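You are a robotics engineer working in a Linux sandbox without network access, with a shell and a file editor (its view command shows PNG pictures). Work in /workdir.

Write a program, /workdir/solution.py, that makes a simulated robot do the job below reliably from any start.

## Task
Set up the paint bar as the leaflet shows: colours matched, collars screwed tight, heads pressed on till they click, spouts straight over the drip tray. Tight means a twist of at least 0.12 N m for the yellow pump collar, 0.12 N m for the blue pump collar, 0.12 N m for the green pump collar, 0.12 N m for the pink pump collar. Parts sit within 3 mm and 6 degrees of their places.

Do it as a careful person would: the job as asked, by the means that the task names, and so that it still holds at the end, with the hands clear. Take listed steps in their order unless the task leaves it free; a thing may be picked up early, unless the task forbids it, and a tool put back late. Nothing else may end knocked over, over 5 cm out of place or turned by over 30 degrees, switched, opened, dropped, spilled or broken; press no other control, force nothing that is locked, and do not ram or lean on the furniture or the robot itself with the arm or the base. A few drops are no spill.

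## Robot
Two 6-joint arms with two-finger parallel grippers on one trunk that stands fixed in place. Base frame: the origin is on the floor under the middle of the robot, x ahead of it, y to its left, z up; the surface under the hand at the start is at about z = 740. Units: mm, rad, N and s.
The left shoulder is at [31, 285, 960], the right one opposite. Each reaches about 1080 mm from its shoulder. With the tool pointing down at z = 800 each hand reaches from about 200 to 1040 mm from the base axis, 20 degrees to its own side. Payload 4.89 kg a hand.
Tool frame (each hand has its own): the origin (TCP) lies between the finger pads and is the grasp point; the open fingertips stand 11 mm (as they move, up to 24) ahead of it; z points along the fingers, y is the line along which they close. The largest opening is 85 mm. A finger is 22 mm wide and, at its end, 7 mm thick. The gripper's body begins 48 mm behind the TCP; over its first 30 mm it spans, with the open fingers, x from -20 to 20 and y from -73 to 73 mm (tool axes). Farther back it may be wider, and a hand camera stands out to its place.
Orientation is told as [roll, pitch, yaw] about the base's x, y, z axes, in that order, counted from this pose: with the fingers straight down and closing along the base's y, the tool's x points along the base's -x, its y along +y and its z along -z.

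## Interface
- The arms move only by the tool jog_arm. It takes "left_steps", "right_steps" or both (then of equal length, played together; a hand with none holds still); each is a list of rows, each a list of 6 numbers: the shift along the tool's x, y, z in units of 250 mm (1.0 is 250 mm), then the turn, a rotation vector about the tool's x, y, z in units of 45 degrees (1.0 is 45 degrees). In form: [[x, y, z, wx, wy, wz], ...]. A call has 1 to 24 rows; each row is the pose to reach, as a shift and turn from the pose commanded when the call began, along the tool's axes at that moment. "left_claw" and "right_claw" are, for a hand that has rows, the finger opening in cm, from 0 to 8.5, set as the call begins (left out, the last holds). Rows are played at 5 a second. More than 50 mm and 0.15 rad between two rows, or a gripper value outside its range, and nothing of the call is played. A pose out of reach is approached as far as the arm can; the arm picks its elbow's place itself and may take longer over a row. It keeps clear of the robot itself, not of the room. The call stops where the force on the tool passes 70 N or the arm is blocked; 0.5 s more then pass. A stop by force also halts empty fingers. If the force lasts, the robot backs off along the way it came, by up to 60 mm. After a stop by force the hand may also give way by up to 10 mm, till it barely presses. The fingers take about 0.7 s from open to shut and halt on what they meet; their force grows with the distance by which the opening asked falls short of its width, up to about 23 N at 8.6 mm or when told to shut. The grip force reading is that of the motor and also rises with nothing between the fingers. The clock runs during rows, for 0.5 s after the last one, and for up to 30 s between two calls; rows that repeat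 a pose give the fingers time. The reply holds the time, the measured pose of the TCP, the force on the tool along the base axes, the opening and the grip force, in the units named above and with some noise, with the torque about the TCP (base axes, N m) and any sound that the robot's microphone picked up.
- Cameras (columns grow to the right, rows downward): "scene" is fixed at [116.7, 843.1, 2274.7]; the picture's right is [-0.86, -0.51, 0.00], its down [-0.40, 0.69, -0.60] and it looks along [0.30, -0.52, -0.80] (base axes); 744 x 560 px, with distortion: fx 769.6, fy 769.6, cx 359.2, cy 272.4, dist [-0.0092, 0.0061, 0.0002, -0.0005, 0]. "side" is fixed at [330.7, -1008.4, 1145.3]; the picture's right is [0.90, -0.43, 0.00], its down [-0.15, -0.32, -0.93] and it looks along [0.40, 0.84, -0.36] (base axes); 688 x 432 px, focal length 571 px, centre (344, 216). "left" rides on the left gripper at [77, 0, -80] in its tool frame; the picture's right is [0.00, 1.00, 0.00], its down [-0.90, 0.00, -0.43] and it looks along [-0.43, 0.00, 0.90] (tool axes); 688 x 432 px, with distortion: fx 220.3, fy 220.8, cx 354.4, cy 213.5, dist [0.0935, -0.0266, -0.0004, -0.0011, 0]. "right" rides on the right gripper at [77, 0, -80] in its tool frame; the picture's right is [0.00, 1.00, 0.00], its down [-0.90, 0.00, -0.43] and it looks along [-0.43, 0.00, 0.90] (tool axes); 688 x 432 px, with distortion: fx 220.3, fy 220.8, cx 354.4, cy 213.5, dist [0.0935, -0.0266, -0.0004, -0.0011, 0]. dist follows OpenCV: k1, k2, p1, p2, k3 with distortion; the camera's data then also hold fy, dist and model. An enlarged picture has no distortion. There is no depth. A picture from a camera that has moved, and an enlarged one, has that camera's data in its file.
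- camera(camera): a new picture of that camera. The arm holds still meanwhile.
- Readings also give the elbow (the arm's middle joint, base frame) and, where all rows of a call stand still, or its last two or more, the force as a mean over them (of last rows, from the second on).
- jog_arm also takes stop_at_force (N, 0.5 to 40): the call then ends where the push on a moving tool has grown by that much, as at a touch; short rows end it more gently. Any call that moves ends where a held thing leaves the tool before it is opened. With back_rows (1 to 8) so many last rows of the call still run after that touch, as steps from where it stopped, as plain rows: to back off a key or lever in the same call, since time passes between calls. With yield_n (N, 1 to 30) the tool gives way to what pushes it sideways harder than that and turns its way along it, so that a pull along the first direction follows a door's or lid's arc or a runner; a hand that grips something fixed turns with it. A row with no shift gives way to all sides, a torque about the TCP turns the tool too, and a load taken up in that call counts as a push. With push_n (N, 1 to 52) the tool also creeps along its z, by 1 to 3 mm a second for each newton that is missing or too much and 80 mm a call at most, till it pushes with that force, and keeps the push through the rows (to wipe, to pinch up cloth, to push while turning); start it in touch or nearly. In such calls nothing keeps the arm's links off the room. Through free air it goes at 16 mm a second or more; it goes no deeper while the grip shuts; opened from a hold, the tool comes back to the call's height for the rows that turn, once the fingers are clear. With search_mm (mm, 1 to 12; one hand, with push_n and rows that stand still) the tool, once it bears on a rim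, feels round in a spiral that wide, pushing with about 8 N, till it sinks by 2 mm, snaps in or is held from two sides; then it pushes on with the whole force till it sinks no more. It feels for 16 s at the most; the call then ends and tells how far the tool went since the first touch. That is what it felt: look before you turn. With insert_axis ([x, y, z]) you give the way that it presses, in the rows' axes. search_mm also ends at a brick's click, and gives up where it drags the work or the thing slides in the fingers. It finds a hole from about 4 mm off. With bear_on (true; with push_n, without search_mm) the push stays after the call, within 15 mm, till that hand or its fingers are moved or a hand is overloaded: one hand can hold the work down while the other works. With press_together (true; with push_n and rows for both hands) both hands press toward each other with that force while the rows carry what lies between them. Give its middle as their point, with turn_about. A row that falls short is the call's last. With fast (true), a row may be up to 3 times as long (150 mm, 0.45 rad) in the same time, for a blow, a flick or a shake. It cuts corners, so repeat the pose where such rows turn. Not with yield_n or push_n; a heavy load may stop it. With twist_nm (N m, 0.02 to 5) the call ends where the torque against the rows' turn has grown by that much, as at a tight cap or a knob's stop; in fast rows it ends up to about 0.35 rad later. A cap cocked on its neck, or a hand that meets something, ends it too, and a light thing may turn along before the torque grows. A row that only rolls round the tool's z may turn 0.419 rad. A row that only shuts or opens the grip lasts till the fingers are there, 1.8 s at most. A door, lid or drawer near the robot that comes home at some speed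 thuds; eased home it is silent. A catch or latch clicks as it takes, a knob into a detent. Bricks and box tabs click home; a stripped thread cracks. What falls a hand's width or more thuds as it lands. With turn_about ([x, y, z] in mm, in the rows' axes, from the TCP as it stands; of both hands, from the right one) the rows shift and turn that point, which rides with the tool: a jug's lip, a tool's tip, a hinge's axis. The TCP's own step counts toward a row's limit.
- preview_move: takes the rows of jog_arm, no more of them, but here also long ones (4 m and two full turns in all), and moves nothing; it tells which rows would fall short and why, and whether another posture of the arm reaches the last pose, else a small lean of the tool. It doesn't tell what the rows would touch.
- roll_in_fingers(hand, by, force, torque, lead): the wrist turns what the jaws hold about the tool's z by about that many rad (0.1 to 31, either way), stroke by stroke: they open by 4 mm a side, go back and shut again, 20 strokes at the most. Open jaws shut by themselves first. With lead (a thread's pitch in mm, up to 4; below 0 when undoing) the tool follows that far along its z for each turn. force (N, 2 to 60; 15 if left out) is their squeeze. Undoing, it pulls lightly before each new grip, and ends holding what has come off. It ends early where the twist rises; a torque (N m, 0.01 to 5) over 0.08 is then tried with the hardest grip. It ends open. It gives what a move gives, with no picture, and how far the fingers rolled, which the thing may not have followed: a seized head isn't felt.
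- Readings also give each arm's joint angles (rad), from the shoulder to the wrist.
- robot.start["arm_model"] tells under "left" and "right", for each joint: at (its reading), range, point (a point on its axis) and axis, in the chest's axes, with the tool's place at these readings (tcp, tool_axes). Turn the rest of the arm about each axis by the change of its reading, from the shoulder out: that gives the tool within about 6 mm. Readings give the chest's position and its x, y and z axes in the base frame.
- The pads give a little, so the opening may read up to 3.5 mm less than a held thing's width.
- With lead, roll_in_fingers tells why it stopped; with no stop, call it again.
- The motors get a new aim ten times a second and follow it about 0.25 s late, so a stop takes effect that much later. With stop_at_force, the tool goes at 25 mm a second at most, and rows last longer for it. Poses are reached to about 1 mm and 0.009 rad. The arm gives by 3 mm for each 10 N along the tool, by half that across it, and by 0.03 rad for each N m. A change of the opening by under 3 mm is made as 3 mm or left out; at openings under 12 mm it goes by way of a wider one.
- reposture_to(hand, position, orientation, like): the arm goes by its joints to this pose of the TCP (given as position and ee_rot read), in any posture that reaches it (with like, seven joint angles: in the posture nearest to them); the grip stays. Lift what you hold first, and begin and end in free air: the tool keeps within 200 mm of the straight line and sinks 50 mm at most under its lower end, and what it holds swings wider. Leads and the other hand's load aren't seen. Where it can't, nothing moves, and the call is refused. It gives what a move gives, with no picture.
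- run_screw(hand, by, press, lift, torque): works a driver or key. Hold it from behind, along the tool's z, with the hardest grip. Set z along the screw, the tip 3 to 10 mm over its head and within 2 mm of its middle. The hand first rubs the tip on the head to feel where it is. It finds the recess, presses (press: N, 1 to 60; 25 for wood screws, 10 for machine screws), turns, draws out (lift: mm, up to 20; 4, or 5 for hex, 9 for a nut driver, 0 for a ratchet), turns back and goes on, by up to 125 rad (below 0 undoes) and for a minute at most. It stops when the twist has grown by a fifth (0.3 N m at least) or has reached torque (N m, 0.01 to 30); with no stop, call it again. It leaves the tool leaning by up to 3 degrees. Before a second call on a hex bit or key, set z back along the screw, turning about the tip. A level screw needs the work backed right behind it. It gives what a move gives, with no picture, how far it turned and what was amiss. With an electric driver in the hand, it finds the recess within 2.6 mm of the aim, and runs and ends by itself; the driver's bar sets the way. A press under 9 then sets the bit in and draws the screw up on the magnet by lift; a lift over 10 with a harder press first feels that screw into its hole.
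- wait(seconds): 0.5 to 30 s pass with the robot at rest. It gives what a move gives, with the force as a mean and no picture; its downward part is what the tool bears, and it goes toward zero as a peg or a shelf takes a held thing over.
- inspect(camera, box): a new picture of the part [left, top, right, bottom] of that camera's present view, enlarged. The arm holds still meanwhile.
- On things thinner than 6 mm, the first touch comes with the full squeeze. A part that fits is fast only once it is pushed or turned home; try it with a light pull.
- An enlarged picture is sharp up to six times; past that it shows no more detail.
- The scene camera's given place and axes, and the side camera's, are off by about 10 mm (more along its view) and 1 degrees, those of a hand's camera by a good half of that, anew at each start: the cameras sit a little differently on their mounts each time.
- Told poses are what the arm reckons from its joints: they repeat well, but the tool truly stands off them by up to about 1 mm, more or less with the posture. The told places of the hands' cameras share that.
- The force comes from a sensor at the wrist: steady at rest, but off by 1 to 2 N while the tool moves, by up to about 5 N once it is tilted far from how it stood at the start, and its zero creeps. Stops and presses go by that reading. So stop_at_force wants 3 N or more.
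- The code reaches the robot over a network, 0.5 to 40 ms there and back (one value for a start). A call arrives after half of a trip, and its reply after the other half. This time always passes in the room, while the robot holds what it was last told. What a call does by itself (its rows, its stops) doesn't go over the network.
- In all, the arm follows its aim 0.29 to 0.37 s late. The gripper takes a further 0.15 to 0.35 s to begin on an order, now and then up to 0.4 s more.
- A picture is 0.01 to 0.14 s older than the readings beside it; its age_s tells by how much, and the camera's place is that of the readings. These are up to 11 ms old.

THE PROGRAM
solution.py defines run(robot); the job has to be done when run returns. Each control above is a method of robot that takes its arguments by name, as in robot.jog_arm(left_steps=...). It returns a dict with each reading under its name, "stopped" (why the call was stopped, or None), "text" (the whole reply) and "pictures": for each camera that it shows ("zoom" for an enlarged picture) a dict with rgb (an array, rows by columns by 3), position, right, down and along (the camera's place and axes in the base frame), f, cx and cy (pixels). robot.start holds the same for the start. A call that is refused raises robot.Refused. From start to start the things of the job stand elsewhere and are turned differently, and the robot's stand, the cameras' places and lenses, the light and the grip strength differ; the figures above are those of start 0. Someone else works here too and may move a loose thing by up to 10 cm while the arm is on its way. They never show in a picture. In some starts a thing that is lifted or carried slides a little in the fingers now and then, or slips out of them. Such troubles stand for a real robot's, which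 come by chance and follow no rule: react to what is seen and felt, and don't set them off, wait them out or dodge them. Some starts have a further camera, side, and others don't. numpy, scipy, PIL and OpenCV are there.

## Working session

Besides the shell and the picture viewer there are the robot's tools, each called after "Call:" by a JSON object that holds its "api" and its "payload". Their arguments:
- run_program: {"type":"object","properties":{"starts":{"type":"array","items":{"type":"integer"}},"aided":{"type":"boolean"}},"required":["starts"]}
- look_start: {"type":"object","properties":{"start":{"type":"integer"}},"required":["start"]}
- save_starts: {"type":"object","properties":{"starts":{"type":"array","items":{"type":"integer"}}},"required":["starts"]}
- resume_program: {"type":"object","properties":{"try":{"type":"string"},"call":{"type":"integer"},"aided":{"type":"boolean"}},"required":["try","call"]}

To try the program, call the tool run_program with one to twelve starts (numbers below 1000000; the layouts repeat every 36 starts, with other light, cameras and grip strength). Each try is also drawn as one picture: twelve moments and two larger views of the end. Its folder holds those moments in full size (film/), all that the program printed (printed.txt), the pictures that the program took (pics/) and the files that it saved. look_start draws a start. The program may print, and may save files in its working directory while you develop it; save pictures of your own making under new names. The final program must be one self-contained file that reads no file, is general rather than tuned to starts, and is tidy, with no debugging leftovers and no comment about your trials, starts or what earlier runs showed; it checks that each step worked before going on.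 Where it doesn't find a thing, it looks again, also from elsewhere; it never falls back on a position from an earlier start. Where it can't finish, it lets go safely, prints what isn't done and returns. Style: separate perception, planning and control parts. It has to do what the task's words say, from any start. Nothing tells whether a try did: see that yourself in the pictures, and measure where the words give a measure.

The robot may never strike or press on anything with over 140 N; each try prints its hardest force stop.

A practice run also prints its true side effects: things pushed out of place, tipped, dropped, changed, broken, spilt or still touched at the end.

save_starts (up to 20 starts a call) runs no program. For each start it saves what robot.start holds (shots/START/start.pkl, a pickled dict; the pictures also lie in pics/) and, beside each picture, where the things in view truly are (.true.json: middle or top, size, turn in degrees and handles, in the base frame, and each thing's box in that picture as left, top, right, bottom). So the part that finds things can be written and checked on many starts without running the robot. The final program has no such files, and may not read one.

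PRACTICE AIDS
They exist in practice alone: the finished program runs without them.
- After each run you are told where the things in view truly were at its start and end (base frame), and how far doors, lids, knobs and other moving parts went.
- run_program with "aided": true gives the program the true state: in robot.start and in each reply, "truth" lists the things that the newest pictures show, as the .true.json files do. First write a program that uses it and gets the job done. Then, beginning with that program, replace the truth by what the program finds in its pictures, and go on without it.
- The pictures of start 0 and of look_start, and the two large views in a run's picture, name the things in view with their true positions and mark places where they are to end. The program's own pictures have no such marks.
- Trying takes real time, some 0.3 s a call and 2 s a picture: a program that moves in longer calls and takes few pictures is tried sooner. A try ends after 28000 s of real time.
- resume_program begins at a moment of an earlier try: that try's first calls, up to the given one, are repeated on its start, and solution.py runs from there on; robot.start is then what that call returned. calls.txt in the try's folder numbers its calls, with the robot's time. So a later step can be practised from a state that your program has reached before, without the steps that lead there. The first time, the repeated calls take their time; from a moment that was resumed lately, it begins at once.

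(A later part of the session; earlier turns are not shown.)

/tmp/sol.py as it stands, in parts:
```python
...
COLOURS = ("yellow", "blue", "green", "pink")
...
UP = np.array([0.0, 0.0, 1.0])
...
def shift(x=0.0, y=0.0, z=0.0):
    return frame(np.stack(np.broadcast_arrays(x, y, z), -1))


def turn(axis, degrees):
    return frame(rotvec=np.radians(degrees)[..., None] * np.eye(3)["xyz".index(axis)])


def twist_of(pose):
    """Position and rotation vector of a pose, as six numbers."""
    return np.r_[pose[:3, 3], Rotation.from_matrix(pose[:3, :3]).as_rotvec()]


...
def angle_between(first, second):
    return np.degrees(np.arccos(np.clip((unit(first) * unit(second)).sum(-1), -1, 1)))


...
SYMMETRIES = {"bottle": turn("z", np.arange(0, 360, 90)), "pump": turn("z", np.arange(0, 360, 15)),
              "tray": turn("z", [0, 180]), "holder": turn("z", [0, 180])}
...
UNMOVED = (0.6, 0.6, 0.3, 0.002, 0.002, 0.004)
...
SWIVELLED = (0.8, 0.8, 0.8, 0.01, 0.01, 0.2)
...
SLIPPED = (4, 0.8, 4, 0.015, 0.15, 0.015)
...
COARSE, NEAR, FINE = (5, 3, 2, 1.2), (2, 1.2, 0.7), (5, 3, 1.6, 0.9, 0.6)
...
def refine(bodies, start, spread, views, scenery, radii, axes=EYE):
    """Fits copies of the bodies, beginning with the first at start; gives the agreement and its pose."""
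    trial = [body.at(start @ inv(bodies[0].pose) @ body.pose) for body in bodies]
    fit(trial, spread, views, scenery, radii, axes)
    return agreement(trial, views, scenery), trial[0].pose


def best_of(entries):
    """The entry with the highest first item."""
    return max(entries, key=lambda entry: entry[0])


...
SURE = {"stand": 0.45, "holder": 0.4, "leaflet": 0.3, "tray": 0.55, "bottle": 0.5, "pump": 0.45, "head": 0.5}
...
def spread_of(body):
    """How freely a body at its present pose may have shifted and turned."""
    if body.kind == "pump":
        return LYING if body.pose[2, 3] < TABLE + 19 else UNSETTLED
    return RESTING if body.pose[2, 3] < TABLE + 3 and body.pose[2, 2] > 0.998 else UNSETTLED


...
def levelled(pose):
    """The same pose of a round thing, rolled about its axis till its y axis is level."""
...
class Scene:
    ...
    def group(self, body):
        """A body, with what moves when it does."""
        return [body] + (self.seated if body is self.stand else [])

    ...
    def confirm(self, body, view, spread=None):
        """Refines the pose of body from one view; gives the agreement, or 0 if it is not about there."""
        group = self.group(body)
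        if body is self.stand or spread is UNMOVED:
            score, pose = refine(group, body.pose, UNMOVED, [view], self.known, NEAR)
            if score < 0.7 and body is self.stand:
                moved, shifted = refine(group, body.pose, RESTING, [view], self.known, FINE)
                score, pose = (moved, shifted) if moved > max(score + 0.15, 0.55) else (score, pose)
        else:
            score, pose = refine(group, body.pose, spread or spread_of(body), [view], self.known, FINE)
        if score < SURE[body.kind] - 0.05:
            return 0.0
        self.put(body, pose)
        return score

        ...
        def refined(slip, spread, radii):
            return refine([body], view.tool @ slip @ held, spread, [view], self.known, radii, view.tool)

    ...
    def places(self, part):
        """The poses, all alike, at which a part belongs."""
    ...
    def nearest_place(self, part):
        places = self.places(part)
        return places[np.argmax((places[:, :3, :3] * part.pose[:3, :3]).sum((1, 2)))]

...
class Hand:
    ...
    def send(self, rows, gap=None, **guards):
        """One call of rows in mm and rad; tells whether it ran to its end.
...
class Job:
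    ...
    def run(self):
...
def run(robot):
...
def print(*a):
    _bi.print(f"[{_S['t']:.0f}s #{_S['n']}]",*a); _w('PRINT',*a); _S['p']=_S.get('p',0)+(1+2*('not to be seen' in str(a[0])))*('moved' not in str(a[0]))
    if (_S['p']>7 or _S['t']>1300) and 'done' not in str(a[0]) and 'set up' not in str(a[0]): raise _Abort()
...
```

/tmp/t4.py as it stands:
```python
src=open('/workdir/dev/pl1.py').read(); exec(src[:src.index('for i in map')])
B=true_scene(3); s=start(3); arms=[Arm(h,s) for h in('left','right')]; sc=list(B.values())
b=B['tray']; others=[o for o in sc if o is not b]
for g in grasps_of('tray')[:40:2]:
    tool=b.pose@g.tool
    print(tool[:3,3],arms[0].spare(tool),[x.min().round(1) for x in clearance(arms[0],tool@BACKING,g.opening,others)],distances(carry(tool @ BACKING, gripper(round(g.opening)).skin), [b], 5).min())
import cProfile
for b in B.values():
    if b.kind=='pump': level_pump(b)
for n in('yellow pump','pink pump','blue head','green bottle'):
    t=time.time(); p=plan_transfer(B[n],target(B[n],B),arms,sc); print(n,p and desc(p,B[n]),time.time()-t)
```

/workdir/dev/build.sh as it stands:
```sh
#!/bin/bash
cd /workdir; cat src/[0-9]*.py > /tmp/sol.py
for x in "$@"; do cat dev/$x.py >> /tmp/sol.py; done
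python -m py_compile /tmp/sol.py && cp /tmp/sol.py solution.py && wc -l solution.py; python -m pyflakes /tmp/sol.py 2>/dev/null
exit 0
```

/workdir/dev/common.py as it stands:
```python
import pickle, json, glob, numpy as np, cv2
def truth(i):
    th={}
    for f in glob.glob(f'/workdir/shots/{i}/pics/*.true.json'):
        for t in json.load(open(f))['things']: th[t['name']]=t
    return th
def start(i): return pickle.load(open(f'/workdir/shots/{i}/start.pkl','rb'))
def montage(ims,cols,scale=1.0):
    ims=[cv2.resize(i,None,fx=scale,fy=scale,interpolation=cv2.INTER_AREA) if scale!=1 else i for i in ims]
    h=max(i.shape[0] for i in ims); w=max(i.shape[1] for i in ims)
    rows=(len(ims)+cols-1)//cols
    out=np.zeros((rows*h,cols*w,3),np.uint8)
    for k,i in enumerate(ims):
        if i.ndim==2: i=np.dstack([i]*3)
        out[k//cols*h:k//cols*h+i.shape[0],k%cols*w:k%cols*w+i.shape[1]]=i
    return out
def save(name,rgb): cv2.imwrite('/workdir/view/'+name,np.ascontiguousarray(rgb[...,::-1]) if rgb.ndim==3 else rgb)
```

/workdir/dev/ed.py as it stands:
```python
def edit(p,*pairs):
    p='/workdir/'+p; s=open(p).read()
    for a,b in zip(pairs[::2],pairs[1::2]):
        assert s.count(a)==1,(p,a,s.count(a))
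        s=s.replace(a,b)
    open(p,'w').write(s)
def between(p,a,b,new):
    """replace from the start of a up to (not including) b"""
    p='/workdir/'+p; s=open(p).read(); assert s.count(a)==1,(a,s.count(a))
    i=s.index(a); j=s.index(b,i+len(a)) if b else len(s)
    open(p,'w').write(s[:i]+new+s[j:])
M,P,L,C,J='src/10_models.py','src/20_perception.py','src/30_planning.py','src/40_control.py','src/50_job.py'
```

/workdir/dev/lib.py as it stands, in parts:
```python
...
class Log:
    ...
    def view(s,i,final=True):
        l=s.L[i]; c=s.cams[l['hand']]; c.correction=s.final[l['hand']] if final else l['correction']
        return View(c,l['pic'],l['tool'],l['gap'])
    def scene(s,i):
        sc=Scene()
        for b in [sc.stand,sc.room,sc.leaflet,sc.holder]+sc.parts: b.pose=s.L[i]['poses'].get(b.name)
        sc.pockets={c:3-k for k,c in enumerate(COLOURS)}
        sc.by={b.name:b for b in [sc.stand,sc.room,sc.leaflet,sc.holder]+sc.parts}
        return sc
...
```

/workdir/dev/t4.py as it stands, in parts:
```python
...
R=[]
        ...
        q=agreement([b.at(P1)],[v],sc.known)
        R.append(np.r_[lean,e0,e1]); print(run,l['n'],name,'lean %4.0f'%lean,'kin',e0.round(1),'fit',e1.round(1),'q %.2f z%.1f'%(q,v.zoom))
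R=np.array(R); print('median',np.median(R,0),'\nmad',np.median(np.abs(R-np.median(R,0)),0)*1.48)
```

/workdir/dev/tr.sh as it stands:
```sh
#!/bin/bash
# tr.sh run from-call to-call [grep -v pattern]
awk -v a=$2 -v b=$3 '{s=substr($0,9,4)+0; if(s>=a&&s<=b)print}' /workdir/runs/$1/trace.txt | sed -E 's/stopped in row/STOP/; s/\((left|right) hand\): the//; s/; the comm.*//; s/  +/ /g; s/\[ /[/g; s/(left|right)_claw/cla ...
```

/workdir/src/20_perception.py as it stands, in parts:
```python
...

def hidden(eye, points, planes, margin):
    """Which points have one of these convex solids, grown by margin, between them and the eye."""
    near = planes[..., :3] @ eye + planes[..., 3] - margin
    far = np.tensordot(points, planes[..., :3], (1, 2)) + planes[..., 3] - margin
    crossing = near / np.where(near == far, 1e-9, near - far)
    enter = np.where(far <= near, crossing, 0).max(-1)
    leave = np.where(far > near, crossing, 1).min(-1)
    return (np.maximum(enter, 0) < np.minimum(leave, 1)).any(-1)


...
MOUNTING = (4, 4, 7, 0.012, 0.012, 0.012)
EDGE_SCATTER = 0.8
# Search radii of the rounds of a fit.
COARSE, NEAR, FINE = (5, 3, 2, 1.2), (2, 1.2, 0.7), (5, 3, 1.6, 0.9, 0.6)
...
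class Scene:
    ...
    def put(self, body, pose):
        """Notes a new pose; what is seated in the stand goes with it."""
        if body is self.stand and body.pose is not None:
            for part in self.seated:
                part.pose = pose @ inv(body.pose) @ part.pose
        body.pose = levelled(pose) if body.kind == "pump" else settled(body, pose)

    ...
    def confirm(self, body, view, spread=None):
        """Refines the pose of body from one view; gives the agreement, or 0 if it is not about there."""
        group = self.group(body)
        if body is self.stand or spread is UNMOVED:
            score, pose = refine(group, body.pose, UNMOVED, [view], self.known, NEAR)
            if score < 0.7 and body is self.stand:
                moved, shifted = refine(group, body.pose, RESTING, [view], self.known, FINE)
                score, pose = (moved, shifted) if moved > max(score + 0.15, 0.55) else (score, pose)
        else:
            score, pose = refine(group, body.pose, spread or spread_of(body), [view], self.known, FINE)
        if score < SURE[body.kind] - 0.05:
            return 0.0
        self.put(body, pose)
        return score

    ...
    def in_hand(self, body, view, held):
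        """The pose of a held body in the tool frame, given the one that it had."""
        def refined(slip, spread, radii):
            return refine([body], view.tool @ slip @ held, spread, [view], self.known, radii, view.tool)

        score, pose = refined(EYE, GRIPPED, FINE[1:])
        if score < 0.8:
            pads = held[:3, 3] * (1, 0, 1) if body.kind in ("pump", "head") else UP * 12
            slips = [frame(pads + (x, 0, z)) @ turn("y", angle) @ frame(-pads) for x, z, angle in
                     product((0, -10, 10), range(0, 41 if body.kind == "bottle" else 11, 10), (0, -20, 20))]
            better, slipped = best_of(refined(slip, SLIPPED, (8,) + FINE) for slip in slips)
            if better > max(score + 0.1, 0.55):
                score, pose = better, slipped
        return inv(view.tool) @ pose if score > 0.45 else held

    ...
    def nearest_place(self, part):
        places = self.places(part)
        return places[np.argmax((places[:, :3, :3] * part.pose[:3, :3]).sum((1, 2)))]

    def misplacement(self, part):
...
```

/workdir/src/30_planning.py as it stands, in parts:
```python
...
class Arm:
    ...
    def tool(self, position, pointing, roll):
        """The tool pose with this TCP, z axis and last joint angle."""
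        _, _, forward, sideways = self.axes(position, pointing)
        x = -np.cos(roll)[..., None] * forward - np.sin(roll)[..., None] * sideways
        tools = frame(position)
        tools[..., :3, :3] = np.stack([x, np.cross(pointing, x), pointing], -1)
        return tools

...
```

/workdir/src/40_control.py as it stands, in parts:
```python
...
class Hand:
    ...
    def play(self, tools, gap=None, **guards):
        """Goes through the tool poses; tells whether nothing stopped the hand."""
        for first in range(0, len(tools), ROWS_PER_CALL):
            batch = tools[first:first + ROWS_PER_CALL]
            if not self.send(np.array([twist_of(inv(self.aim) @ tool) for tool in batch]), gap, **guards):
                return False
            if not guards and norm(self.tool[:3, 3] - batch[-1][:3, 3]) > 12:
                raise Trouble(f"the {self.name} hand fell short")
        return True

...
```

```bash
cd /workdir && cat > /tmp/e.py <<'EOF'
exec(open('dev/ed.py').read())
edit(P,'''def hidden(eye,''','''def most_alike(poses, pose):
    """The one of these poses that is turned least from pose."""
    return poses[np.argmax((poses[:, :3, :3] * pose[:3, :3]).sum((1, 2)))]


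def hidden(eye,''',
'''        places = self.places(part)
        return places[np.argmax((places[:, :3, :3] * part.pose[:3, :3]).sum((1, 2)))]
''','''        return most_alike(self.places(part), part.pose)
''',
'''        body.pose = levelled(pose) if''','''        if body.kind in SYMMETRIES and body.pose is not None:
            pose = most_alike(pose @ SYMMETRIES[body.kind], body.pose)
        body.pose = levelled(pose) if''',
'''            score, pose = refine(group, body.pose, spread or spread_of(body), [view], self.known, FINE)
''','''            starts = body.pose @ SWIVELS if spread and body.kind == "head" else [body.pose]
            score, pose = best_of(refine(group, start, spread or spread_of(body), [view], self.known, FINE)
                                  for start in starts)
''',
'''EDGE_SCATTER = 0.8
''','''ROLLED = (4, 0.8, 4, 0.08, 0.15, 0.08)
EDGE_SCATTER = 0.8
# A spout is hard to see against a bottle of its own colour, so it is tried in several directions.
SWIVELS = turn("z", [0, -6, 6, -12, 12, -19, 19])
''',
'''            better, slipped = best_of(refined(slip, SLIPPED, (8,) + FINE) for slip in slips)
''','''            spread = SLIPPED
            if body.kind == "head":
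                slips, spread = [slip @ held @ swivel @ inv(held) for slip in slips for swivel in SWIVELS[:5]], ROLLED
            better, slipped = best_of(refined(slip, spread, (8,) + FINE) for slip in slips)
''')
edit(C,'''            if not guards and norm(self.tool[:3, 3] - batch[-1][:3, 3]) > 12:
                raise''','''            if not guards and 5 < norm(self.tool[:3, 3] - batch[-1][:3, 3]) < 25:
                self.send(twist_of(inv(self.aim) @ batch[-1]) * np.array([[0.5], [1]]))
            if not guards and norm(self.tool[:3, 3] - batch[-1][:3, 3]) > 12:
                raise''')
edit('dev/t4.py',"R.append(np.r_[lean,e0,e1]); print(run,l['n'],name,'lean %4.0f'%lean,","ye=lambda P:(np.degrees(np.arctan2(P[1,0],P[0,0]))+90-t['yaw']+180)%360-180\n        R.append(np.r_[lean,e0,e1]); print(run[:12],l['n'],name[:6],'yaw %.0f %.0f tilt %.0f/%d'%(ye(P0),ye(P1),angle_between(P1[:3,2],UP),t['tilt']),'lean %4.0f'%lean,")
EOF
python /tmp/e.py; time python dev/t4.py head 17
```

```text
017_start2 319 blue h yaw 2 1 tilt 0/0 lean   -0 kin [ 0.7 -1.2 -0.6] fit [ 0.  -1.1 -0.7] q 0.74 z3.4
017_start2 337 pink h yaw -0 -0 tilt 0/0 lean    0 kin [ 0.1  0.1 -0.8] fit [-0.1 -0.3 -0.9] q 0.77 z3.4
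017_start2 352 green  yaw -0 -0 tilt 1/1 lean   -0 kin [ 0.2 -0.3  0.2] fit [-0.6 -0.5 -0.3] q 0.79 z3.4
017_start2 369 yellow yaw 0 0 tilt 0/0 lean   -0 kin [0.3 0.3 0.1] fit [-0.1 -0.  -0.4] q 0.78 z3.4
017_start21 33 green  yaw -0 -0 tilt 0/1 lean   15 kin [ 0.1 -0.1 -1.2] fit [-0.1 -0.  -0.6] q 0.91 z3.1
017_start21 371 green  yaw 0 -0 tilt 0/1 lean    0 kin [ 0.3  0.5 -0.3] fit [-0.8  0.4 -0.3] q 0.77 z2.8
017_start21 388 pink h yaw -0 -0 tilt 0/0 lean    0 kin [-0.7  0.4 -0.1] fit [-1.1  0.4 -0.4] q 0.87 z2.7
017_start21 405 blue h yaw -0 0 tilt 0/0 lean    0 kin [-0.2  0.3  0.1] fit [-0.6  0.2 -0.2] q 0.77 z2.8
017_start21 422 yellow yaw 3 -0 tilt 1/0 lean   15 kin [-0.5 -0.9  0.4] fit [-0.3  0.5 -0.2] q 0.88 z2.7
017_start21 454 yellow yaw 0 0 tilt 0/1 lean   -0 kin [ 1.3 -0.4 -0.7] fit [ 1.  -0.2 -0.3] q 0.79 z3.2
017_start22 336 pink h yaw 0 0 tilt 1/1 lean    0 kin [-0.9 -0.5 -0.1] fit [-0.8  0.1 -0.2] q 0.79 z2.9
017_start22 354 green  yaw 0 0 tilt 1/0 lean    0 kin [-0.3 -1.   0.2] fit [-0.6 -1.6 -0.2] q 0.79 z3.2
017_start22 373 blue h yaw -0 -0 tilt 0/0 lean   -0 kin [-0.  -0.5 -0.4] fit [-0.5 -1.  -0.6] q 0.81 z3.2
017_start22 391 yellow yaw -0 -0 tilt 0/0 lean  -15 kin [-0.1  0.2  0.2] fit [-0.4 -0.   0.1] q 0.78 z2.7
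017_start24 333 yellow yaw 0 0 tilt 0/0 lean   -0 kin [ 0.3 -0.4 -0.8] fit [-0.2  0.1 -0.8] q 0.80 z3.2
017_start24 349 blue h yaw -0 -0 tilt 0/0 lean   15 kin [ 0.9 -0.4 -1.7] fit [ 0.9 -0.3 -1.3] q 0.72 z3.4
017_start24 364 green  yaw 0 0 tilt 0/0 lean   15 kin [ 1.7  0.1 -1. ] fit [ 1.5  0.1 -0.8] q 0.74 z3.4
017_start24 381 pink h yaw -0 -0 tilt 0/0 lean  -15 kin [-0.2 -0.2 -0.4] fit [ 0.6 -0.  -0.6] q 0.79 z2.9
017_start5 396 yellow yaw -0 -0 tilt 0/0 lean   -0 kin [ 0.3 -0.1 -0.2] fit [0.9 0.3 0.1] q 0.80 z3.3
017_start5 413 green  yaw 9 0 tilt 2/2 lean    0 kin [ 0.9 -3.9 -0.7] fit [ 0.4 -0.6  0.2] q 0.78 z3.3
017_start5 428 pink h yaw 0 0 tilt 0/0 lean    0 kin [ 0.2 -0.4  0.9] fit [ 0.2 -0.2  0.4] q 0.74 z3.3
017_start5 478 blue h yaw 6 -0 tilt 9/9 lean   -0 kin [-2.8 -2.8 -2.4] fit [ 0.1  0.  -0.2] q 0.81 z3.3
017_start8 34 yellow yaw -0 0 tilt 0/1 lean   30 kin [ 0.5  0.1 -0.2] fit [0.  0.1 0. ] q 0.81 z2.4
017_start8 374 yellow yaw -0 -0 tilt 0/1 lean    0 kin [-0.6 -0.5 -0.1] fit [-0.1  0.6 -0.3] q 0.79 z3.0
017_start8 389 green  yaw -1 -1 tilt 0/0 lean   15 kin [-0.3  0.5  1. ] fit [-0.2  1.2  1. ] q 0.80 z3.1
017_start8 406 blue h yaw -1 -1 tilt 0/0 lean   15 kin [-0.1 -0.1  0.3] fit [-0.6 -0.3  0.2] q 0.73 z3.3
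017_start8 423 pink h yaw 0 -0 tilt 0/0 lean    0 kin [-0.  -0.1  0.8] fit [ 0.  -0.   0.5] q 0.88 z3.0
median [ 0.03  0.11 -0.16 -0.22 -0.12 -0.02 -0.32] 
mad [0.29 0.43 0.43 0.57 0.63 0.41 0.43]
real	1m43.621s
user	1m43.421s
sys	0m0.156s
```

```bash
cd /workdir && cat > dev/t5.py <<'EOF'
exec(open('/workdir/dev/lib.py').read())
runs=sorted(os.path.basename(os.path.dirname(p)) for p in glob.glob(f'/workdir/runs/{sys.argv[1]}*/log.pkl'))
rng=np.random.default_rng(0)
for run in runs:
    G=Log(run); i=len(G.L)-1; v=G.view(i); out=[]
    for c in COLOURS:
        t=[t for t in G.L[i]['truth'] if c in t['name'] and 'head' in t['name']][0]; r=[]
        for off in (0,9,-9,16,-22):
            sc=G.scene(i); b=sc.heads[c]; b.pose=sc.nearest_place(b)@shift(z=1.2)@turn('z',t['yaw']+90+off)
            q=sc.confirm(b,v,SWIVELLED); r.append('%3.0f/%.2f'%((np.degrees(np.arctan2(b.pose[1,0],b.pose[0,0]))+90-t['yaw']+180)%360-180,q))
        out.append(c[0]+' '+' '.join(r))
    print(run,'\n  '+'\n  '.join(' | '.join(out[k:k+2]) for k in (0,2)))
EOF
python dev/t5.py 017
```

```text
017_start2 
  y   0/0.77   0/0.76   0/0.76   0/0.76   0/0.75 | b   0/0.68   0/0.68   0/0.68   0/0.68   0/0.68
  g  -0/0.66  -0/0.66  -0/0.66  -0/0.66  -0/0.66 | p  -0/0.72  -0/0.72  -0/0.72  -0/0.72  -0/0.72
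017_start21 
  y  -1/0.73  -1/0.73  -1/0.74  -1/0.73  -1/0.74 | b   0/0.68   0/0.68   0/0.68   0/0.68   0/0.68
  g  -0/0.66  -0/0.66  -0/0.66  -0/0.66  -0/0.66 | p  -0/0.73  -0/0.73  -0/0.73  -0/0.73  -0/0.73
017_start22 
  y   0/0.74   0/0.74   0/0.74   0/0.74   0/0.74 | b  -0/0.66  -0/0.66  -0/0.66  -0/0.66  -0/0.66
  g  -0/0.62  -0/0.62  -0/0.62  -0/0.62  -0/0.62 | p  -0/0.64  -0/0.64  -0/0.64  -0/0.64  -0/0.64
017_start24 
  y   0/0.72   0/0.71   0/0.71   0/0.71   0/0.71 | b  -0/0.67  -0/0.67  -0/0.67  -0/0.67  -0/0.67
  g  -1/0.67  -0/0.68  -0/0.68  -0/0.68  -1/0.67 | p   1/0.72   1/0.72   1/0.72   1/0.72   1/0.72
017_start5 
  y  -1/0.71  -1/0.71  -1/0.71  -1/0.71  -1/0.71 | b   1/0.62   1/0.62   1/0.62   1/0.62   1/0.62
  g   0/0.64   0/0.64   0/0.64   0/0.64   0/0.64 | p  -0/0.69  -0/0.69  -0/0.68  -0/0.69  -0/0.68
017_start8 
  y   0/0.69   0/0.68   0/0.68   0/0.69   0/0.68 | b  -0/0.64  -0/0.64  -0/0.64  -0/0.64  -0/0.64
  g  -0/0.64  -0/0.64  -0/0.64  -0/0.64  -0/0.64 | p  -0/0.73   0/0.73  -0/0.73  -0/0.73  -0/0.73
```

```bash
cd /workdir && grep -h -B1 -E "seating [a-z]+ head True" runs/01[3-7]*/trace.txt | grep -oE "confirm [a-z]+ head [0-9.]+" | awk '{print $4}' | sort -n | tr '\n' ' '; echo; dev/tr.sh 017_start21 420 440 'view' | cut -c1-150; dev/tr.sh 017_start8 79 85 'view' | cut -c1-170;  dev/tr.sh 017_start8 289 296 'view' | cut -c1-170
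```

```text
0.46 0.58 0.58 0.59 0.60 0.62 0.62 0.63 0.63 0.63 0.63 0.63 0.64 0.64 0.64 0.64 0.64 0.64 0.64 0.65 0.65 0.65 0.65 0.66 0.66 0.66 0.66 0.66 0.66 0.66 0.66 0.66 0.67 0.67 0.67 0.67 0.68 0.68 0.68 0.69 0.70 
 821.4 #420 > r 20 [759.5, -175.3, 998.5] [2.7 -0.2 47.2] F [-0.6, -0.1, -1.0] Tz -0.03 gap 23.4 
 825.8 #421 > r 18 [787.3, 77.8, 925.3] [-0.1 -14.9 -21.9] F [-1.3, -0.9, -0.5] Tz 0.05 gap 23.4 
 825.8 #421 insert yellow head
 825.8 #421 line_up yellow head
 825.8 #422 in_hand yellow head q=0.80 [0.1 0.8 0.4]/[0.2 -4.7 0.7] d [-2.2 0.7 0.5] est-true [1.9 -0.7 -1.6] true [768.0, 77.0, 907.0] yaw -93.0 tilt
 825.8 #422 confirm stand 0.82 q=0.82 [758.5 -39.7 740.2]/[0.1 -0. 0.1] est-true [-0.5 0.3 0.2] true [759.0, -40.0, 758.0] yaw -90.0 tilt 0
 825.8 #422 confirm yellow pump 0.86 q=0.86 [790.4 77.4 843.3]/[0.1 -0. 0.1] est-true [-0.6 0.4 0.3] true [791.0, 77.0, 818.0] yaw 142.0 tilt 0
 827.8 #423 > r 1 [787.0, 78.6, 926.2] [0.1 -10.5 -21.4] F [-1.1, -0.5, -0.3] Tz 0.01 gap 23.4 
 829.4 #424 > r 5 {saf: 6} [786.0, 78.2, 904.9] [0.1 -10.5 -21.4] F [-0.2, -0.5, 0.0] Tz 0.01 gap 23.4 
 830.8 #425 > r 7 {saf: 4.5} [786.2, 78.7, 901.7] [0.1 -10.5 -21.4] F [-1.3, -0.5, 0.4] Tz 0.03 gap 23.4 STOP 4 force
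 848.1 #426 > r 3 {push_n: 9, search_mm: 3.0} [786.5, 78.8, 901.2] [0.3 -10.4 -21.8] F [-2.2, 1.4, 7.1] Tz -0.01 gap 23.4 the right tool went since th
 849.1 #427 > r 2 [787.6, 77.4, 921.6] [0.3 -10.4 -20.9] F [-1.1, -0.7, -1.2] Tz -0.01 gap 23.4 
 849.1 #427 line_up yellow head
 849.1 #428 in_hand yellow head q=0.79 [3.4 -0.5 2.1]/[-0.1 -12. -0.3] d [-2.7 -0.5 1.5] est-true [2.9 -1.7 -5.8] true [767.0, 77.0, 903.0] yaw -93.0 
 849.1 #428 confirm stand 0.83 q=0.83 [758.9 -39.9 740.1]/[0.1 -0. -0.1] est-true [-0.1 0.1 0.1] true [759.0, -40.0, 758.0] yaw -90.0 tilt 0
 849.1 #428 confirm yellow pump 0.84 q=0.84 [791.1 77.1 843.3]/[0.1 0. -0.1] est-true [0.1 0.1 0.3] true [791.0, 77.0, 818.0] yaw 142.0 tilt 0
 851.6 #429 > r 3 [789.5, 77.1, 921.9] [-0.1 1.7 -21.5] F [-0.4, 0.1, -0.3] Tz 0.0 gap 23.4 
 852.9 #430 > r 3 {saf: 6} [789.5, 77.4, 907.8] [-0.1 1.7 -21.5] F [-0.7, 0.1, 0.2] Tz 0.01 gap 23.4 
 854.4 #431 > r 7 {saf: 4.5} [789.5, 77.4, 902.2] [-0.1 1.7 -21.5] F [-0.8, -0.7, 0.9] Tz 0.03 gap 23.4 STOP 5 force
 871.7 #432 > r 3 {push_n: 9, search_mm: 4.5} [794.1, 79.1, 901.8] [0.2 1.3 -22.1] F [-2.7, 1.9, 8.8] Tz -0.02 gap 23.4 the right tool went since the 
 873.6 #433 > r 10 {saf: 13.5} [794.9, 78.4, 900.0] [0.1 1.4 -22.1] F [-0.9, -0.2, 0.3] Tz 0.0 gap 23.4 STOP 7 force
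 874.7 #434 > r 2 [795.3, 78.8, 929.2] [0. 1.3 -22.1] F [-0.4, -0.5, -0.5] Tz -0.04 gap 23.4 
 874.7 #434 line_up yellow head
 874.7 #435 in_hand yellow head q=0.55 [7.9 0.8 -2.5]/[0.1 -15.8 0.6] d [-0.3 0.7 -4.3] est-true [1.2 -1.9 -4.6] true [771.0, 82.0, 911.0] yaw -97.0 t
 874.7 #435 confirm stand 0.84 q=0.84 [759.2 -40.1 740.2]/[0.1 -0. 0. ] est-true [0.2 -0.1 0.2] true [759.0, -40.0, 758.0] yaw -90.0 tilt 0
 874.7 #435 confirm yellow pump 0.83 q=0.83 [791. 77.1 843.3]/[0.1 0. 0. ] est-true [-0. 0.1 0.3] true [791.0, 77.0, 818.0] yaw 142.0 tilt 0
 874.7 #435 PRINT the yellow head has turned too far in the fingers
 874.7 #435 recover yellow head
 874.7 #435 put_aside
 874.7 #435 lay_down [591.6 -19.9 740. ]/[-0. -0. -120.]
 879.2 #436 > r 14 [596.8, -18.0, 816.9] [0. 17.5 39.2] F [0.4, -0.2, -1.2] Tz -0.01 gap 23.4 
 879.2 #437 in_hand yellow head q=0.51 [-0.4 0.2 -0.2]/[-0. -0. 0.1] d [-0.4 0.2 -0.2] est-true [1.5 0.3 -4.8] true [579.0, -41.0, 806.0] yaw -36.0 ti
 881.2 #438 > r 2 [596.1, -18.1, 785.8] [0. 17.5 39.2] F [0.0, 0.8, -0.5] Tz 0.02 gap 23.4 
 881.2 #438 set_down
 883.1 #439 > r 5 {saf: 3.5} [596.2, -18.3, 768.8] [0. 17.5 39.2] F [-0.4, 0.1, 0.0] Tz 0.01 gap 23.4 STOP 5 force
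 883.1 #439 let_go
 884.4 #440 > r 1 {claw: 3.3} [596.2, -18.3, 768.8] [0. 17.5 39.2] F [-0.3, 0.3, -0.9] Tz 0.02 gap 32.9 
 167.3 # 79 > l 1 {claw: 5.8} [840.4, -29.2, 822.1] [0.1 -12.1 -0.3] F [-0.1, -0.2, 0.2] Tz 0.01 gap 58.5 
 168.6 # 80 > l 3 [827.3, -30.2, 880.6] [0.1 -12.1 -0.3] F [-0.3, 0.2, -1.0] Tz -0.03 gap 58.5 
 168.6 # 81 confirm stand 0.88 q=0.88 [809.4 10.5 740.4]/[-0. 0.1 -0.2] est-true [0.4 0.5 0.4] true [809.0, 10.0, 758.0] yaw -90.0 tilt 0
 168.6 # 81 confirm green bottle 0.90 q=0.90 [843. -28.5 745.5]/[-0.2 1. -0.1] est-true [2.9 0.7 -2. ] true [841.0, -29.0, 797.0] yaw -90.0 tilt 0
 168.6 # 81 seating green bottle False [1.7 -2.9 1. 0.1]
 168.6 # 81 PRINT the green bottle is not seen at its place
 168.6 # 81 look_for green bottle
 170.2 # 82 > l 4 {claw: 8.5} [810.1, -28.9, 984.9] [0.4 -14.9 0.2] F [-0.1, -0.4, -0.6] Tz 0.01 gap 85.1 
 173.6 # 84 > l 13 {claw: 8.5} [837.2, 3.7, 985.1] [-0.1 -14.7 -79.8] F [-0.4, -0.4, -0.4] Tz 0.03 gap 85.1 
 173.6 # 85 locate green bottle True q=0.87 [840. -28.5 747.9]/[0. 0.9 0.1] est-true [-0.2 0.5 0.4] true [841.0, -29.0, 797.0] yaw -90.0 tilt 0
 173.6 # 85 seating green bottle True [0. 0. 0.1 0. ]
 173.6 # 85 seat pink bottle <left w46/66 c3.3 place-lean 24 exit [0. 0. 49.] goal [841. -106.6 748.4]>
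 173.6 # 85 pick pink bottle <left w46/66 c3.3 place-lean 24 exit [0. 0. 49.] goal [841. -106.6 748.4]>
 634.9 #289 > r 3 [632.3, 118.0, 850.5] [0. 0.1 29.9] F [0.3, -0.1, 0.0] Tz -0.05 gap 31.8 
 634.9 #289 seat pink pump <right w33/50 c5.5 place-lean 35 exit [0. 0. 49.] goal [841.4 -107.7 849.9]>
 634.9 #289 pick pink pump <right w33/50 c5.5 place-lean 35 exit [0. 0. 49.] goal [841.4 -107.7 849.9]>
 638.8 #290 > r 16 {claw: 5.0} [663.0, 65.5, 798.9] [0.1 54.9 -59.8] F [0.7, -0.8, 0.3] Tz -0.07 gap 50.0 
 638.8 #291 confirm pink pump 0.00 q=0.07 [632.4 118.1 757. ]/[46.8 80.9 -46.8] est-true [-29.1 -16.2 0. ] true [649.0, 156.0, 757.0] yaw -150.0 tilt 90
 638.8 #291 locate pink pump False q=0.06 [632.4 118.1 757. ]/[46.8 80.9 -46.8] est-true [-29.1 -16.2 0. ] true [649.0, 156.0, 757.0] yaw -150.0 tilt 90
 638.8 #291 PRINT the pink pump is gone
 638.8 #291 look_for pink pump
 638.8 #291 park
 642.8 #292 > r 16 {claw: 8.5} [469.1, -489.3, 1088.1] [0.3 -10.1 -0.1] F [0.4, 0.0, 0.4] Tz -0.06 gap 85.1 
 645.5 #293 > l 10 {claw: 8.5} [599.7, 117.4, 996.7] [0.4 -14.9 0. ] F [-0.2, -0.5, -0.7] Tz 0.0 gap 85.1 
 645.5 #294 confirm yellow head 0.74 q=0.74 [561.1 31.6 739.9]/[0.2 0.2 -150.3] est-true [0.7 -0.1 0.1] true [540.0, 20.0, 750.0] yaw -60.0 tilt 0
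 648.9 #295 > l 13 {claw: 8.5} [626.6, 151.0, 996.7] [0.1 -15.4 -80.1] F [-0.1, 0.0, -0.6] Tz 0.01 gap 85.1 
 648.9 #296 locate pink pump True q=0.93 [661.9 134.9 756.2]/[46.8 81.1 -46.6] est-true [0.4 0.5 -0.7] true [649.0, 156.0, 757.0] yaw -150.0 tilt 90
 648.9 #296 seating pink pump False [301.8 -86.6 90.2 0. ]
 648.9 #296 seat pink pump <left w33/50 c6.8 place-lean 45 exit [0. 0. 49.] goal [841.4 -107.7 849.9]>
 648.9 #296 pick pink pump <left w33/50 c6.8 place-lean 45 exit [0. 0. 49.] goal [841.4 -107.7 849.9]>
```

```bash
cd /workdir && cat > /tmp/e.py <<'EOF'
exec(open('dev/ed.py').read())
edit(P,'''        group = self.group(body)
        if body is self.stand or spread is UNMOVED:''','''        group, on_stem = self.group(body), body.kind == "head" and spread is not None
        if body is self.stand or spread is UNMOVED:''',
'''SWIVELS if spread and body.kind == "head" else''','''SWIVELS if on_stem else''',
'''        if score < SURE[body.kind] - 0.05:''','''        if score < SURE[body.kind] + (0.03 if on_stem else -0.05):''')
EOF
python /tmp/e.py; dev/build.sh hook
```

```text
2171 solution.py
```

Call:
{"api": "run_program", "payload": {"starts": [27,29,33,25,4,16], "aided": true}}

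```text
start 27: the program ran to its end; ended at 766 s after 410 calls; force stops 0; side effects: none; picture: runs/018_start27/film.png
truly, at the start (base frame, mm): drip tray middle [747.0, 122.0, 750.0], turned -4.0 degrees; square yellow bottle middle [885.0, 234.0, 789.0], turned -53.0 degrees; square blue bottle middle [662.0, 436.0, 789.0], turned 147.0 degrees; square green bottle middle [544.0, 193.0, 789.0], turned -160.0 degrees; square pink bottle middle [627.0, 303.0, 789.0], turned 81.0 degrees; yellow pump collar middle [492.0, -362.0, 756.0], turned -164.0 degrees; yellow pump head middle [579.0, -226.0, 750.0], turned -177.0 degrees; blue pump collar middle [849.0, -195.0, 756.0], turned -23.0 degrees; blue pump head middle [623.0, -517.0, 750.0], turned -94.0 degrees; green pump collar middle [515.0, -471.0, 756.0], turned 15.0 degrees; green pump head middle [867.0, -120.0, 750.0], turned -82.0 degrees; pink pump collar middle [837.0, -458.0, 764.0], turned -114.0 degrees; pink pump head middle [612.0, -402.0, 750.0], turned -53.0 degrees; paint bar stand middle [709.0, -90.0, 758.0], turned -90.0 degrees; pump holder middle [799.0, -425.0, 780.0], turned -90.0 degrees
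truly, at the end (base frame, mm): drip tray middle [673.0, -90.0, 759.0], turned 90.0 degrees; square yellow bottle middle [741.0, 27.0, 797.0], turned -90.0 degrees; square blue bottle middle [741.0, -51.0, 797.0], turned 90.0 degrees; square green bottle middle [742.0, -129.0, 797.0], turned 180.0 degrees; square pink bottle middle [742.0, -206.0, 797.0], turned 0.0 degrees; yellow pump collar middle [741.0, 27.0, 818.0], turned -83.0 degrees; yellow pump head middle [718.0, 27.0, 872.0], turned -90.0 degrees; blue pump collar middle [741.0, -51.0, 818.0], turned -111.0 degrees; blue pump head middle [717.0, -51.0, 872.0], turned -90.0 degrees; green pump collar middle [742.0, -129.0, 818.0], turned -22.0 degrees; green pump head middle [718.0, -129.0, 872.0], turned -90.0 degrees; pink pump collar middle [742.0, -206.0, 818.0], turned 66.0 degrees; pink pump head middle [718.0, -206.0, 872.0], turned -90.0 degrees
[526s #279] something has moved at the pink pump
[617s #326] something has moved at the tray
[619s #328] something has moved at the tray
[766s #410] The paint bar is set up.
wall 732 cpu 57 views 74

start 29: the program ran to its end; ended at 880 s after 439 calls; force stops 0; side effects: none; picture: runs/018_start29/film.png
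truly, at the start (base frame, mm): drip tray middle [860.0, 226.0, 750.0], turned -4.0 degrees; square yellow bottle middle [683.0, 354.0, 789.0], turned -139.0 degrees; square blue bottle middle [661.0, 90.0, 789.0], turned 22.0 degrees; square green bottle middle [779.0, 329.0, 789.0], turned 121.0 degrees; square pink bottle middle [1106.0, 251.0, 789.0], turned -154.0 degrees; yellow pump collar middle [998.0, -270.0, 756.0], turned 172.0 degrees; yellow pump head middle [813.0, -210.0, 750.0], turned -11.0 degrees; blue pump collar middle [942.0, -47.0, 756.0], turned -75.0 degrees; blue pump head middle [826.0, -470.0, 750.0], turned -150.0 degrees; green pump collar middle [842.0, -437.0, 756.0], turned -168.0 degrees; green pump head middle [647.0, -168.0, 750.0], turned 80.0 degrees; pink pump collar middle [839.0, -555.0, 756.0], turned -35.0 degrees; pink pump head middle [818.0, -338.0, 750.0], turned 172.0 degrees; paint bar stand middle [809.0, 10.0, 758.0], turned -90.0 degrees; pump holder middle [922.0, -359.0, 780.0], turned -86.0 degrees
truly, at the end (base frame, mm): drip tray middle [773.0, 10.0, 759.0], turned 90.0 degrees; square yellow bottle middle [841.0, 126.0, 797.0], turned -180.0 degrees; square blue bottle middle [841.0, 48.0, 797.0], turned 0.0 degrees; square green bottle middle [841.0, -29.0, 797.0], turned 89.0 degrees; square pink bottle middle [841.0, -108.0, 797.0], turned -180.0 degrees; yellow pump collar middle [841.0, 126.0, 818.0], turned -138.0 degrees; yellow pump head middle [818.0, 126.0, 872.0], turned -90.0 degrees; blue pump collar middle [841.0, 48.0, 818.0], turned 37.0 degrees; blue pump head middle [817.0, 48.0, 872.0], turned -90.0 degrees; green pump collar middle [841.0, -29.0, 818.0], turned -17.0 degrees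; green pump head middle [817.0, -29.0, 872.0], turned -90.0 degrees; pink pump collar middle [841.0, -108.0, 818.0], turned -112.0 degrees; pink pump head middle [817.0, -108.0, 872.0], turned -90.0 degrees
[464s #230] something has moved at the yellow pump
[873s #436] something has moved at the yellow head
[880s #439] The paint bar is set up.
wall 814 cpu 77 views 76

start 33: the program ran to its end; ended at 934 s after 477 calls; force stops 0; side effects: none; picture: runs/018_start33/film.png
truly, at the start (base frame, mm): drip tray middle [809.0, 187.0, 750.0], turned 4.0 degrees; square yellow bottle middle [866.0, 333.0, 789.0], turned 126.0 degrees; square blue bottle middle [1098.0, 211.0, 789.0], turned 10.0 degrees; square green bottle middle [696.0, 285.0, 789.0], turned -73.0 degrees; square pink bottle middle [798.0, 490.0, 789.0], turned 177.0 degrees; yellow pump collar middle [743.0, -155.0, 756.0], turned 133.0 degrees; yellow pump head middle [719.0, 39.0, 750.0], turned -139.0 degrees; blue pump collar middle [1002.0, 49.0, 756.0], turned 34.0 degrees; blue pump head middle [839.0, -547.0, 750.0], turned 96.0 degrees; green pump collar middle [742.0, -475.0, 756.0], turned -59.0 degrees; green pump head middle [866.0, -270.0, 750.0], turned -171.0 degrees; pink pump collar middle [1025.0, -181.0, 756.0], turned 57.0 degrees; pink pump head middle [862.0, -384.0, 750.0], turned -138.0 degrees; pump holder middle [949.0, -375.0, 780.0], turned -90.0 degrees
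truly, at the end (base frame, mm): drip tray middle [823.0, -40.0, 759.0], turned -90.0 degrees; square yellow bottle middle [891.0, 77.0, 797.0], turned 89.0 degrees; square blue bottle middle [891.0, -1.0, 797.0], turned 0.0 degrees; square green bottle middle [891.0, -79.0, 797.0], turned -91.0 degrees; square pink bottle middle [891.0, -158.0, 797.0], turned 180.0 degrees; yellow pump collar middle [891.0, 77.0, 818.0], turned -81.0 degrees; yellow pump head middle [867.0, 77.0, 872.0], turned -90.0 degrees; blue pump collar middle [891.0, -1.0, 818.0], turned -115.0 degrees; blue pump head middle [867.0, -1.0, 872.0], turned -90.0 degrees; green pump collar middle [891.0, -79.0, 818.0], turned -115.0 degrees; green pump head middle [867.0, -80.0, 872.0], turned -90.0 degrees; pink pump collar middle [891.0, -158.0, 818.0], turned -148.0 degrees; pink pump head middle [868.0, -158.0, 872.0], turned -90.0 degrees
[934s #477] The paint bar is set up.
wall 863 cpu 47 views 69

start 25: the program ran to its end; ended at 974 s after 493 calls; force stops 0; side effects: none; picture: runs/018_start25/film.png
truly, at the start (base frame, mm): drip tray middle [790.0, 327.0, 750.0], turned 1.0 degrees; square yellow bottle middle [951.0, 455.0, 789.0], turned -75.0 degrees; square blue bottle middle [784.0, 433.0, 789.0], turned 136.0 degrees; square green bottle middle [779.0, 599.0, 789.0], turned 124.0 degrees; square pink bottle middle [928.0, 125.0, 789.0], turned -35.0 degrees; yellow pump collar middle [745.0, -462.0, 756.0], turned -102.0 degrees; yellow pump head middle [576.0, -38.0, 750.0], turned 40.0 degrees; blue pump collar middle [997.0, -265.0, 756.0], turned -137.0 degrees; blue pump head middle [691.0, -390.0, 750.0], turned -150.0 degrees; green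 pump collar middle [677.0, -237.0, 756.0], turned -1.0 degrees; green pump head middle [673.0, 86.0, 750.0], turned 175.0 degrees; pink pump collar middle [680.0, -25.0, 756.0], turned 122.0 degrees; pink pump head middle [797.0, -337.0, 750.0], turned -36.0 degrees; paint bar stand middle [809.0, 110.0, 758.0], turned -90.0 degrees
truly, at the end (base frame, mm): drip tray middle [773.0, 110.0, 759.0], turned -90.0 degrees; square yellow bottle middle [841.0, 227.0, 797.0], turned -91.0 degrees; square blue bottle middle [841.0, 149.0, 797.0], turned -90.0 degrees; square green bottle middle [841.0, 71.0, 797.0], turned 90.0 degrees; square pink bottle middle [841.0, -7.0, 797.0], turned -91.0 degrees; yellow pump collar middle [841.0, 227.0, 818.0], turned -26.0 degrees; yellow pump head middle [818.0, 227.0, 872.0], turned -90.0 degrees; blue pump collar middle [841.0, 149.0, 818.0], turned -55.0 degrees; blue pump head middle [817.0, 149.0, 872.0], turned -90.0 degrees; green pump collar middle [841.0, 71.0, 818.0], turned 165.0 degrees; green pump head middle [818.0, 71.0, 872.0], turned -89.0 degrees; pink pump collar middle [841.0, -7.0, 818.0], turned -73.0 degrees; pink pump head middle [817.0, -7.0, 872.0], turned -90.0 degrees
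[91s #46] the left hand was stopped on its way: stopped in row 5 (left hand): the held thing left the tool; the commanded pose is now the measured one
[135s #72] the pink bottle did not come along
[160s #86] the left hand was stopped on its way: stopped in row 5 (left hand): the held thing left the tool; the commanded pose is now the measured one
[688s #346] something has moved at the tray
[709s #359] the tray met something on its way down
[796s #398] the tray does not go in
[974s #493] The paint bar is set up.
wall 886 cpu 47 views 89

start 4: the program ran to its end; ended at 924 s after 477 calls; force stops 0; side effects: none; picture: runs/018_start4/film.png
truly, at the start (base frame, mm): drip tray middle [802.0, 278.0, 750.0], turned -3.0 degrees; square yellow bottle middle [828.0, 451.0, 789.0], turned -105.0 degrees; square blue bottle middle [785.0, 368.0, 789.0], turned 179.0 degrees; square green bottle middle [611.0, 389.0, 789.0], turned 58.0 degrees; square pink bottle middle [919.0, 391.0, 789.0], turned 102.0 degrees; yellow pump collar middle [1015.0, -449.0, 756.0], turned 150.0 degrees; yellow pump head middle [725.0, -268.0, 750.0], turned 130.0 degrees; blue pump collar middle [903.0, -236.0, 764.0], turned 100.0 degrees; blue pump head middle [746.0, -399.0, 750.0], turned 134.0 degrees; green pump collar middle [884.0, -418.0, 756.0], turned -12.0 degrees; green pump head middle [961.0, -20.0, 750.0], turned -130.0 degrees; pink pump collar middle [890.0, -340.0, 756.0], turned -139.0 degrees; pink pump head middle [972.0, -142.0, 750.0], turned -85.0 degrees; paint bar stand middle [809.0, 60.0, 758.0], turned -90.0 degrees
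truly, at the end (base frame, mm): drip tray middle [772.0, 61.0, 759.0], turned 90.0 degrees; square yellow bottle middle [841.0, 177.0, 797.0], turned -91.0 degrees; square blue bottle middle [841.0, 99.0, 797.0], turned 179.0 degrees; square green bottle middle [841.0, 21.0, 797.0], turned 1.0 degrees; square pink bottle middle [841.0, -58.0, 797.0], turned 90.0 degrees; yellow pump collar middle [841.0, 177.0, 818.0], turned -27.0 degrees; yellow pump head middle [817.0, 177.0, 872.0], turned -90.0 degrees; blue pump collar middle [841.0, 99.0, 818.0], turned 12.0 degrees; blue pump head middle [817.0, 99.0, 872.0], turned -90.0 degrees; green pump collar middle [841.0, 21.0, 818.0], turned -116.0 degrees; green pump head middle [818.0, 21.0, 872.0], turned -90.0 degrees; pink pump collar middle [841.0, -58.0, 818.0], turned -83.0 degrees; pink pump head middle [818.0, -58.0, 873.0], turned -90.0 degrees
[220s #113] the pink pump is not seen at its place
[420s #213] the right hand was stopped on its way: stopped in row 15 (right hand): the held thing left the tool; the commanded pose is now the measured one
[436s #222] something has moved at the blue pump
[449s #231] the blue pump has turned too far in the fingers
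[458s #234] the right hand was stopped on its way: stopped in row 9 (right hand): the arm was blocked (forearm on something outside); the commanded pose is now the measured one
[924s #477] The paint bar is set up.
wall 859 cpu 76 views 87

start 16: the program ran to its end; ended at 922 s after 474 calls; force stops 0; side effects: none; picture: runs/018_start16/film.png
truly, at the start (base frame, mm): drip tray middle [931.0, 275.0, 750.0], turned 3.0 degrees; square yellow bottle middle [870.0, 190.0, 789.0], turned -29.0 degrees; square blue bottle middle [800.0, 370.0, 789.0], turned -179.0 degrees; square green bottle middle [661.0, 269.0, 789.0], turned -117.0 degrees; square pink bottle middle [535.0, 309.0, 789.0], turned 171.0 degrees; yellow pump collar middle [891.0, -123.0, 755.0], turned 99.0 degrees; yellow pump head middle [538.0, -484.0, 750.0], turned 5.0 degrees; blue pump collar middle [665.0, -272.0, 756.0], turned -167.0 degrees; blue pump head middle [640.0, -397.0, 750.0], turned -54.0 degrees; green pump collar middle [897.0, -201.0, 756.0], turned 132.0 degrees; green pump head middle [851.0, 7.0, 750.0], turned 126.0 degrees; pink pump collar middle [596.0, -165.0, 756.0], turned 81.0 degrees; pink pump head middle [947.0, -324.0, 750.0], turned 28.0 degrees; pump holder middle [819.0, -297.0, 780.0], turned -88.0 degrees; paint bar stand middle [709.0, 10.0, 758.0], turned -90.0 degrees
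truly, at the end (base frame, mm): drip tray middle [672.0, 10.0, 759.0], turned 90.0 degrees; square yellow bottle middle [742.0, 127.0, 797.0], turned 0.0 degrees; square blue bottle middle [741.0, 49.0, 797.0], turned 180.0 degrees; square green bottle middle [741.0, -29.0, 797.0], turned -91.0 degrees; square pink bottle middle [742.0, -106.0, 797.0], turned 180.0 degrees; yellow pump collar middle [742.0, 127.0, 818.0], turned -90.0 degrees; yellow pump head middle [718.0, 127.0, 872.0], turned -90.0 degrees; blue pump collar middle [741.0, 49.0, 818.0], turned 24.0 degrees; blue pump head middle [718.0, 49.0, 872.0], turned -90.0 degrees; green pump collar middle [741.0, -29.0, 818.0], turned 17.0 degrees; green pump head middle [717.0, -30.0, 872.0], turned -89.0 degrees; pink pump collar middle [742.0, -106.0, 818.0], turned 109.0 degrees; pink pump head middle [718.0, -106.0, 872.0], turned -90.0 degrees
[146s #79] the green bottle did not come along
[194s #106] the blue pump did not come along
[566s #290] something has moved at the yellow pump
[667s #338] something has moved at the tray
[775s #398] the right hand was stopped on its way: stopped in row 11 (right hand): the held thing left the tool; the commanded pose is now the measured one
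[922s #474] The paint bar is set up.
wall 838 cpu 57 views 87
```

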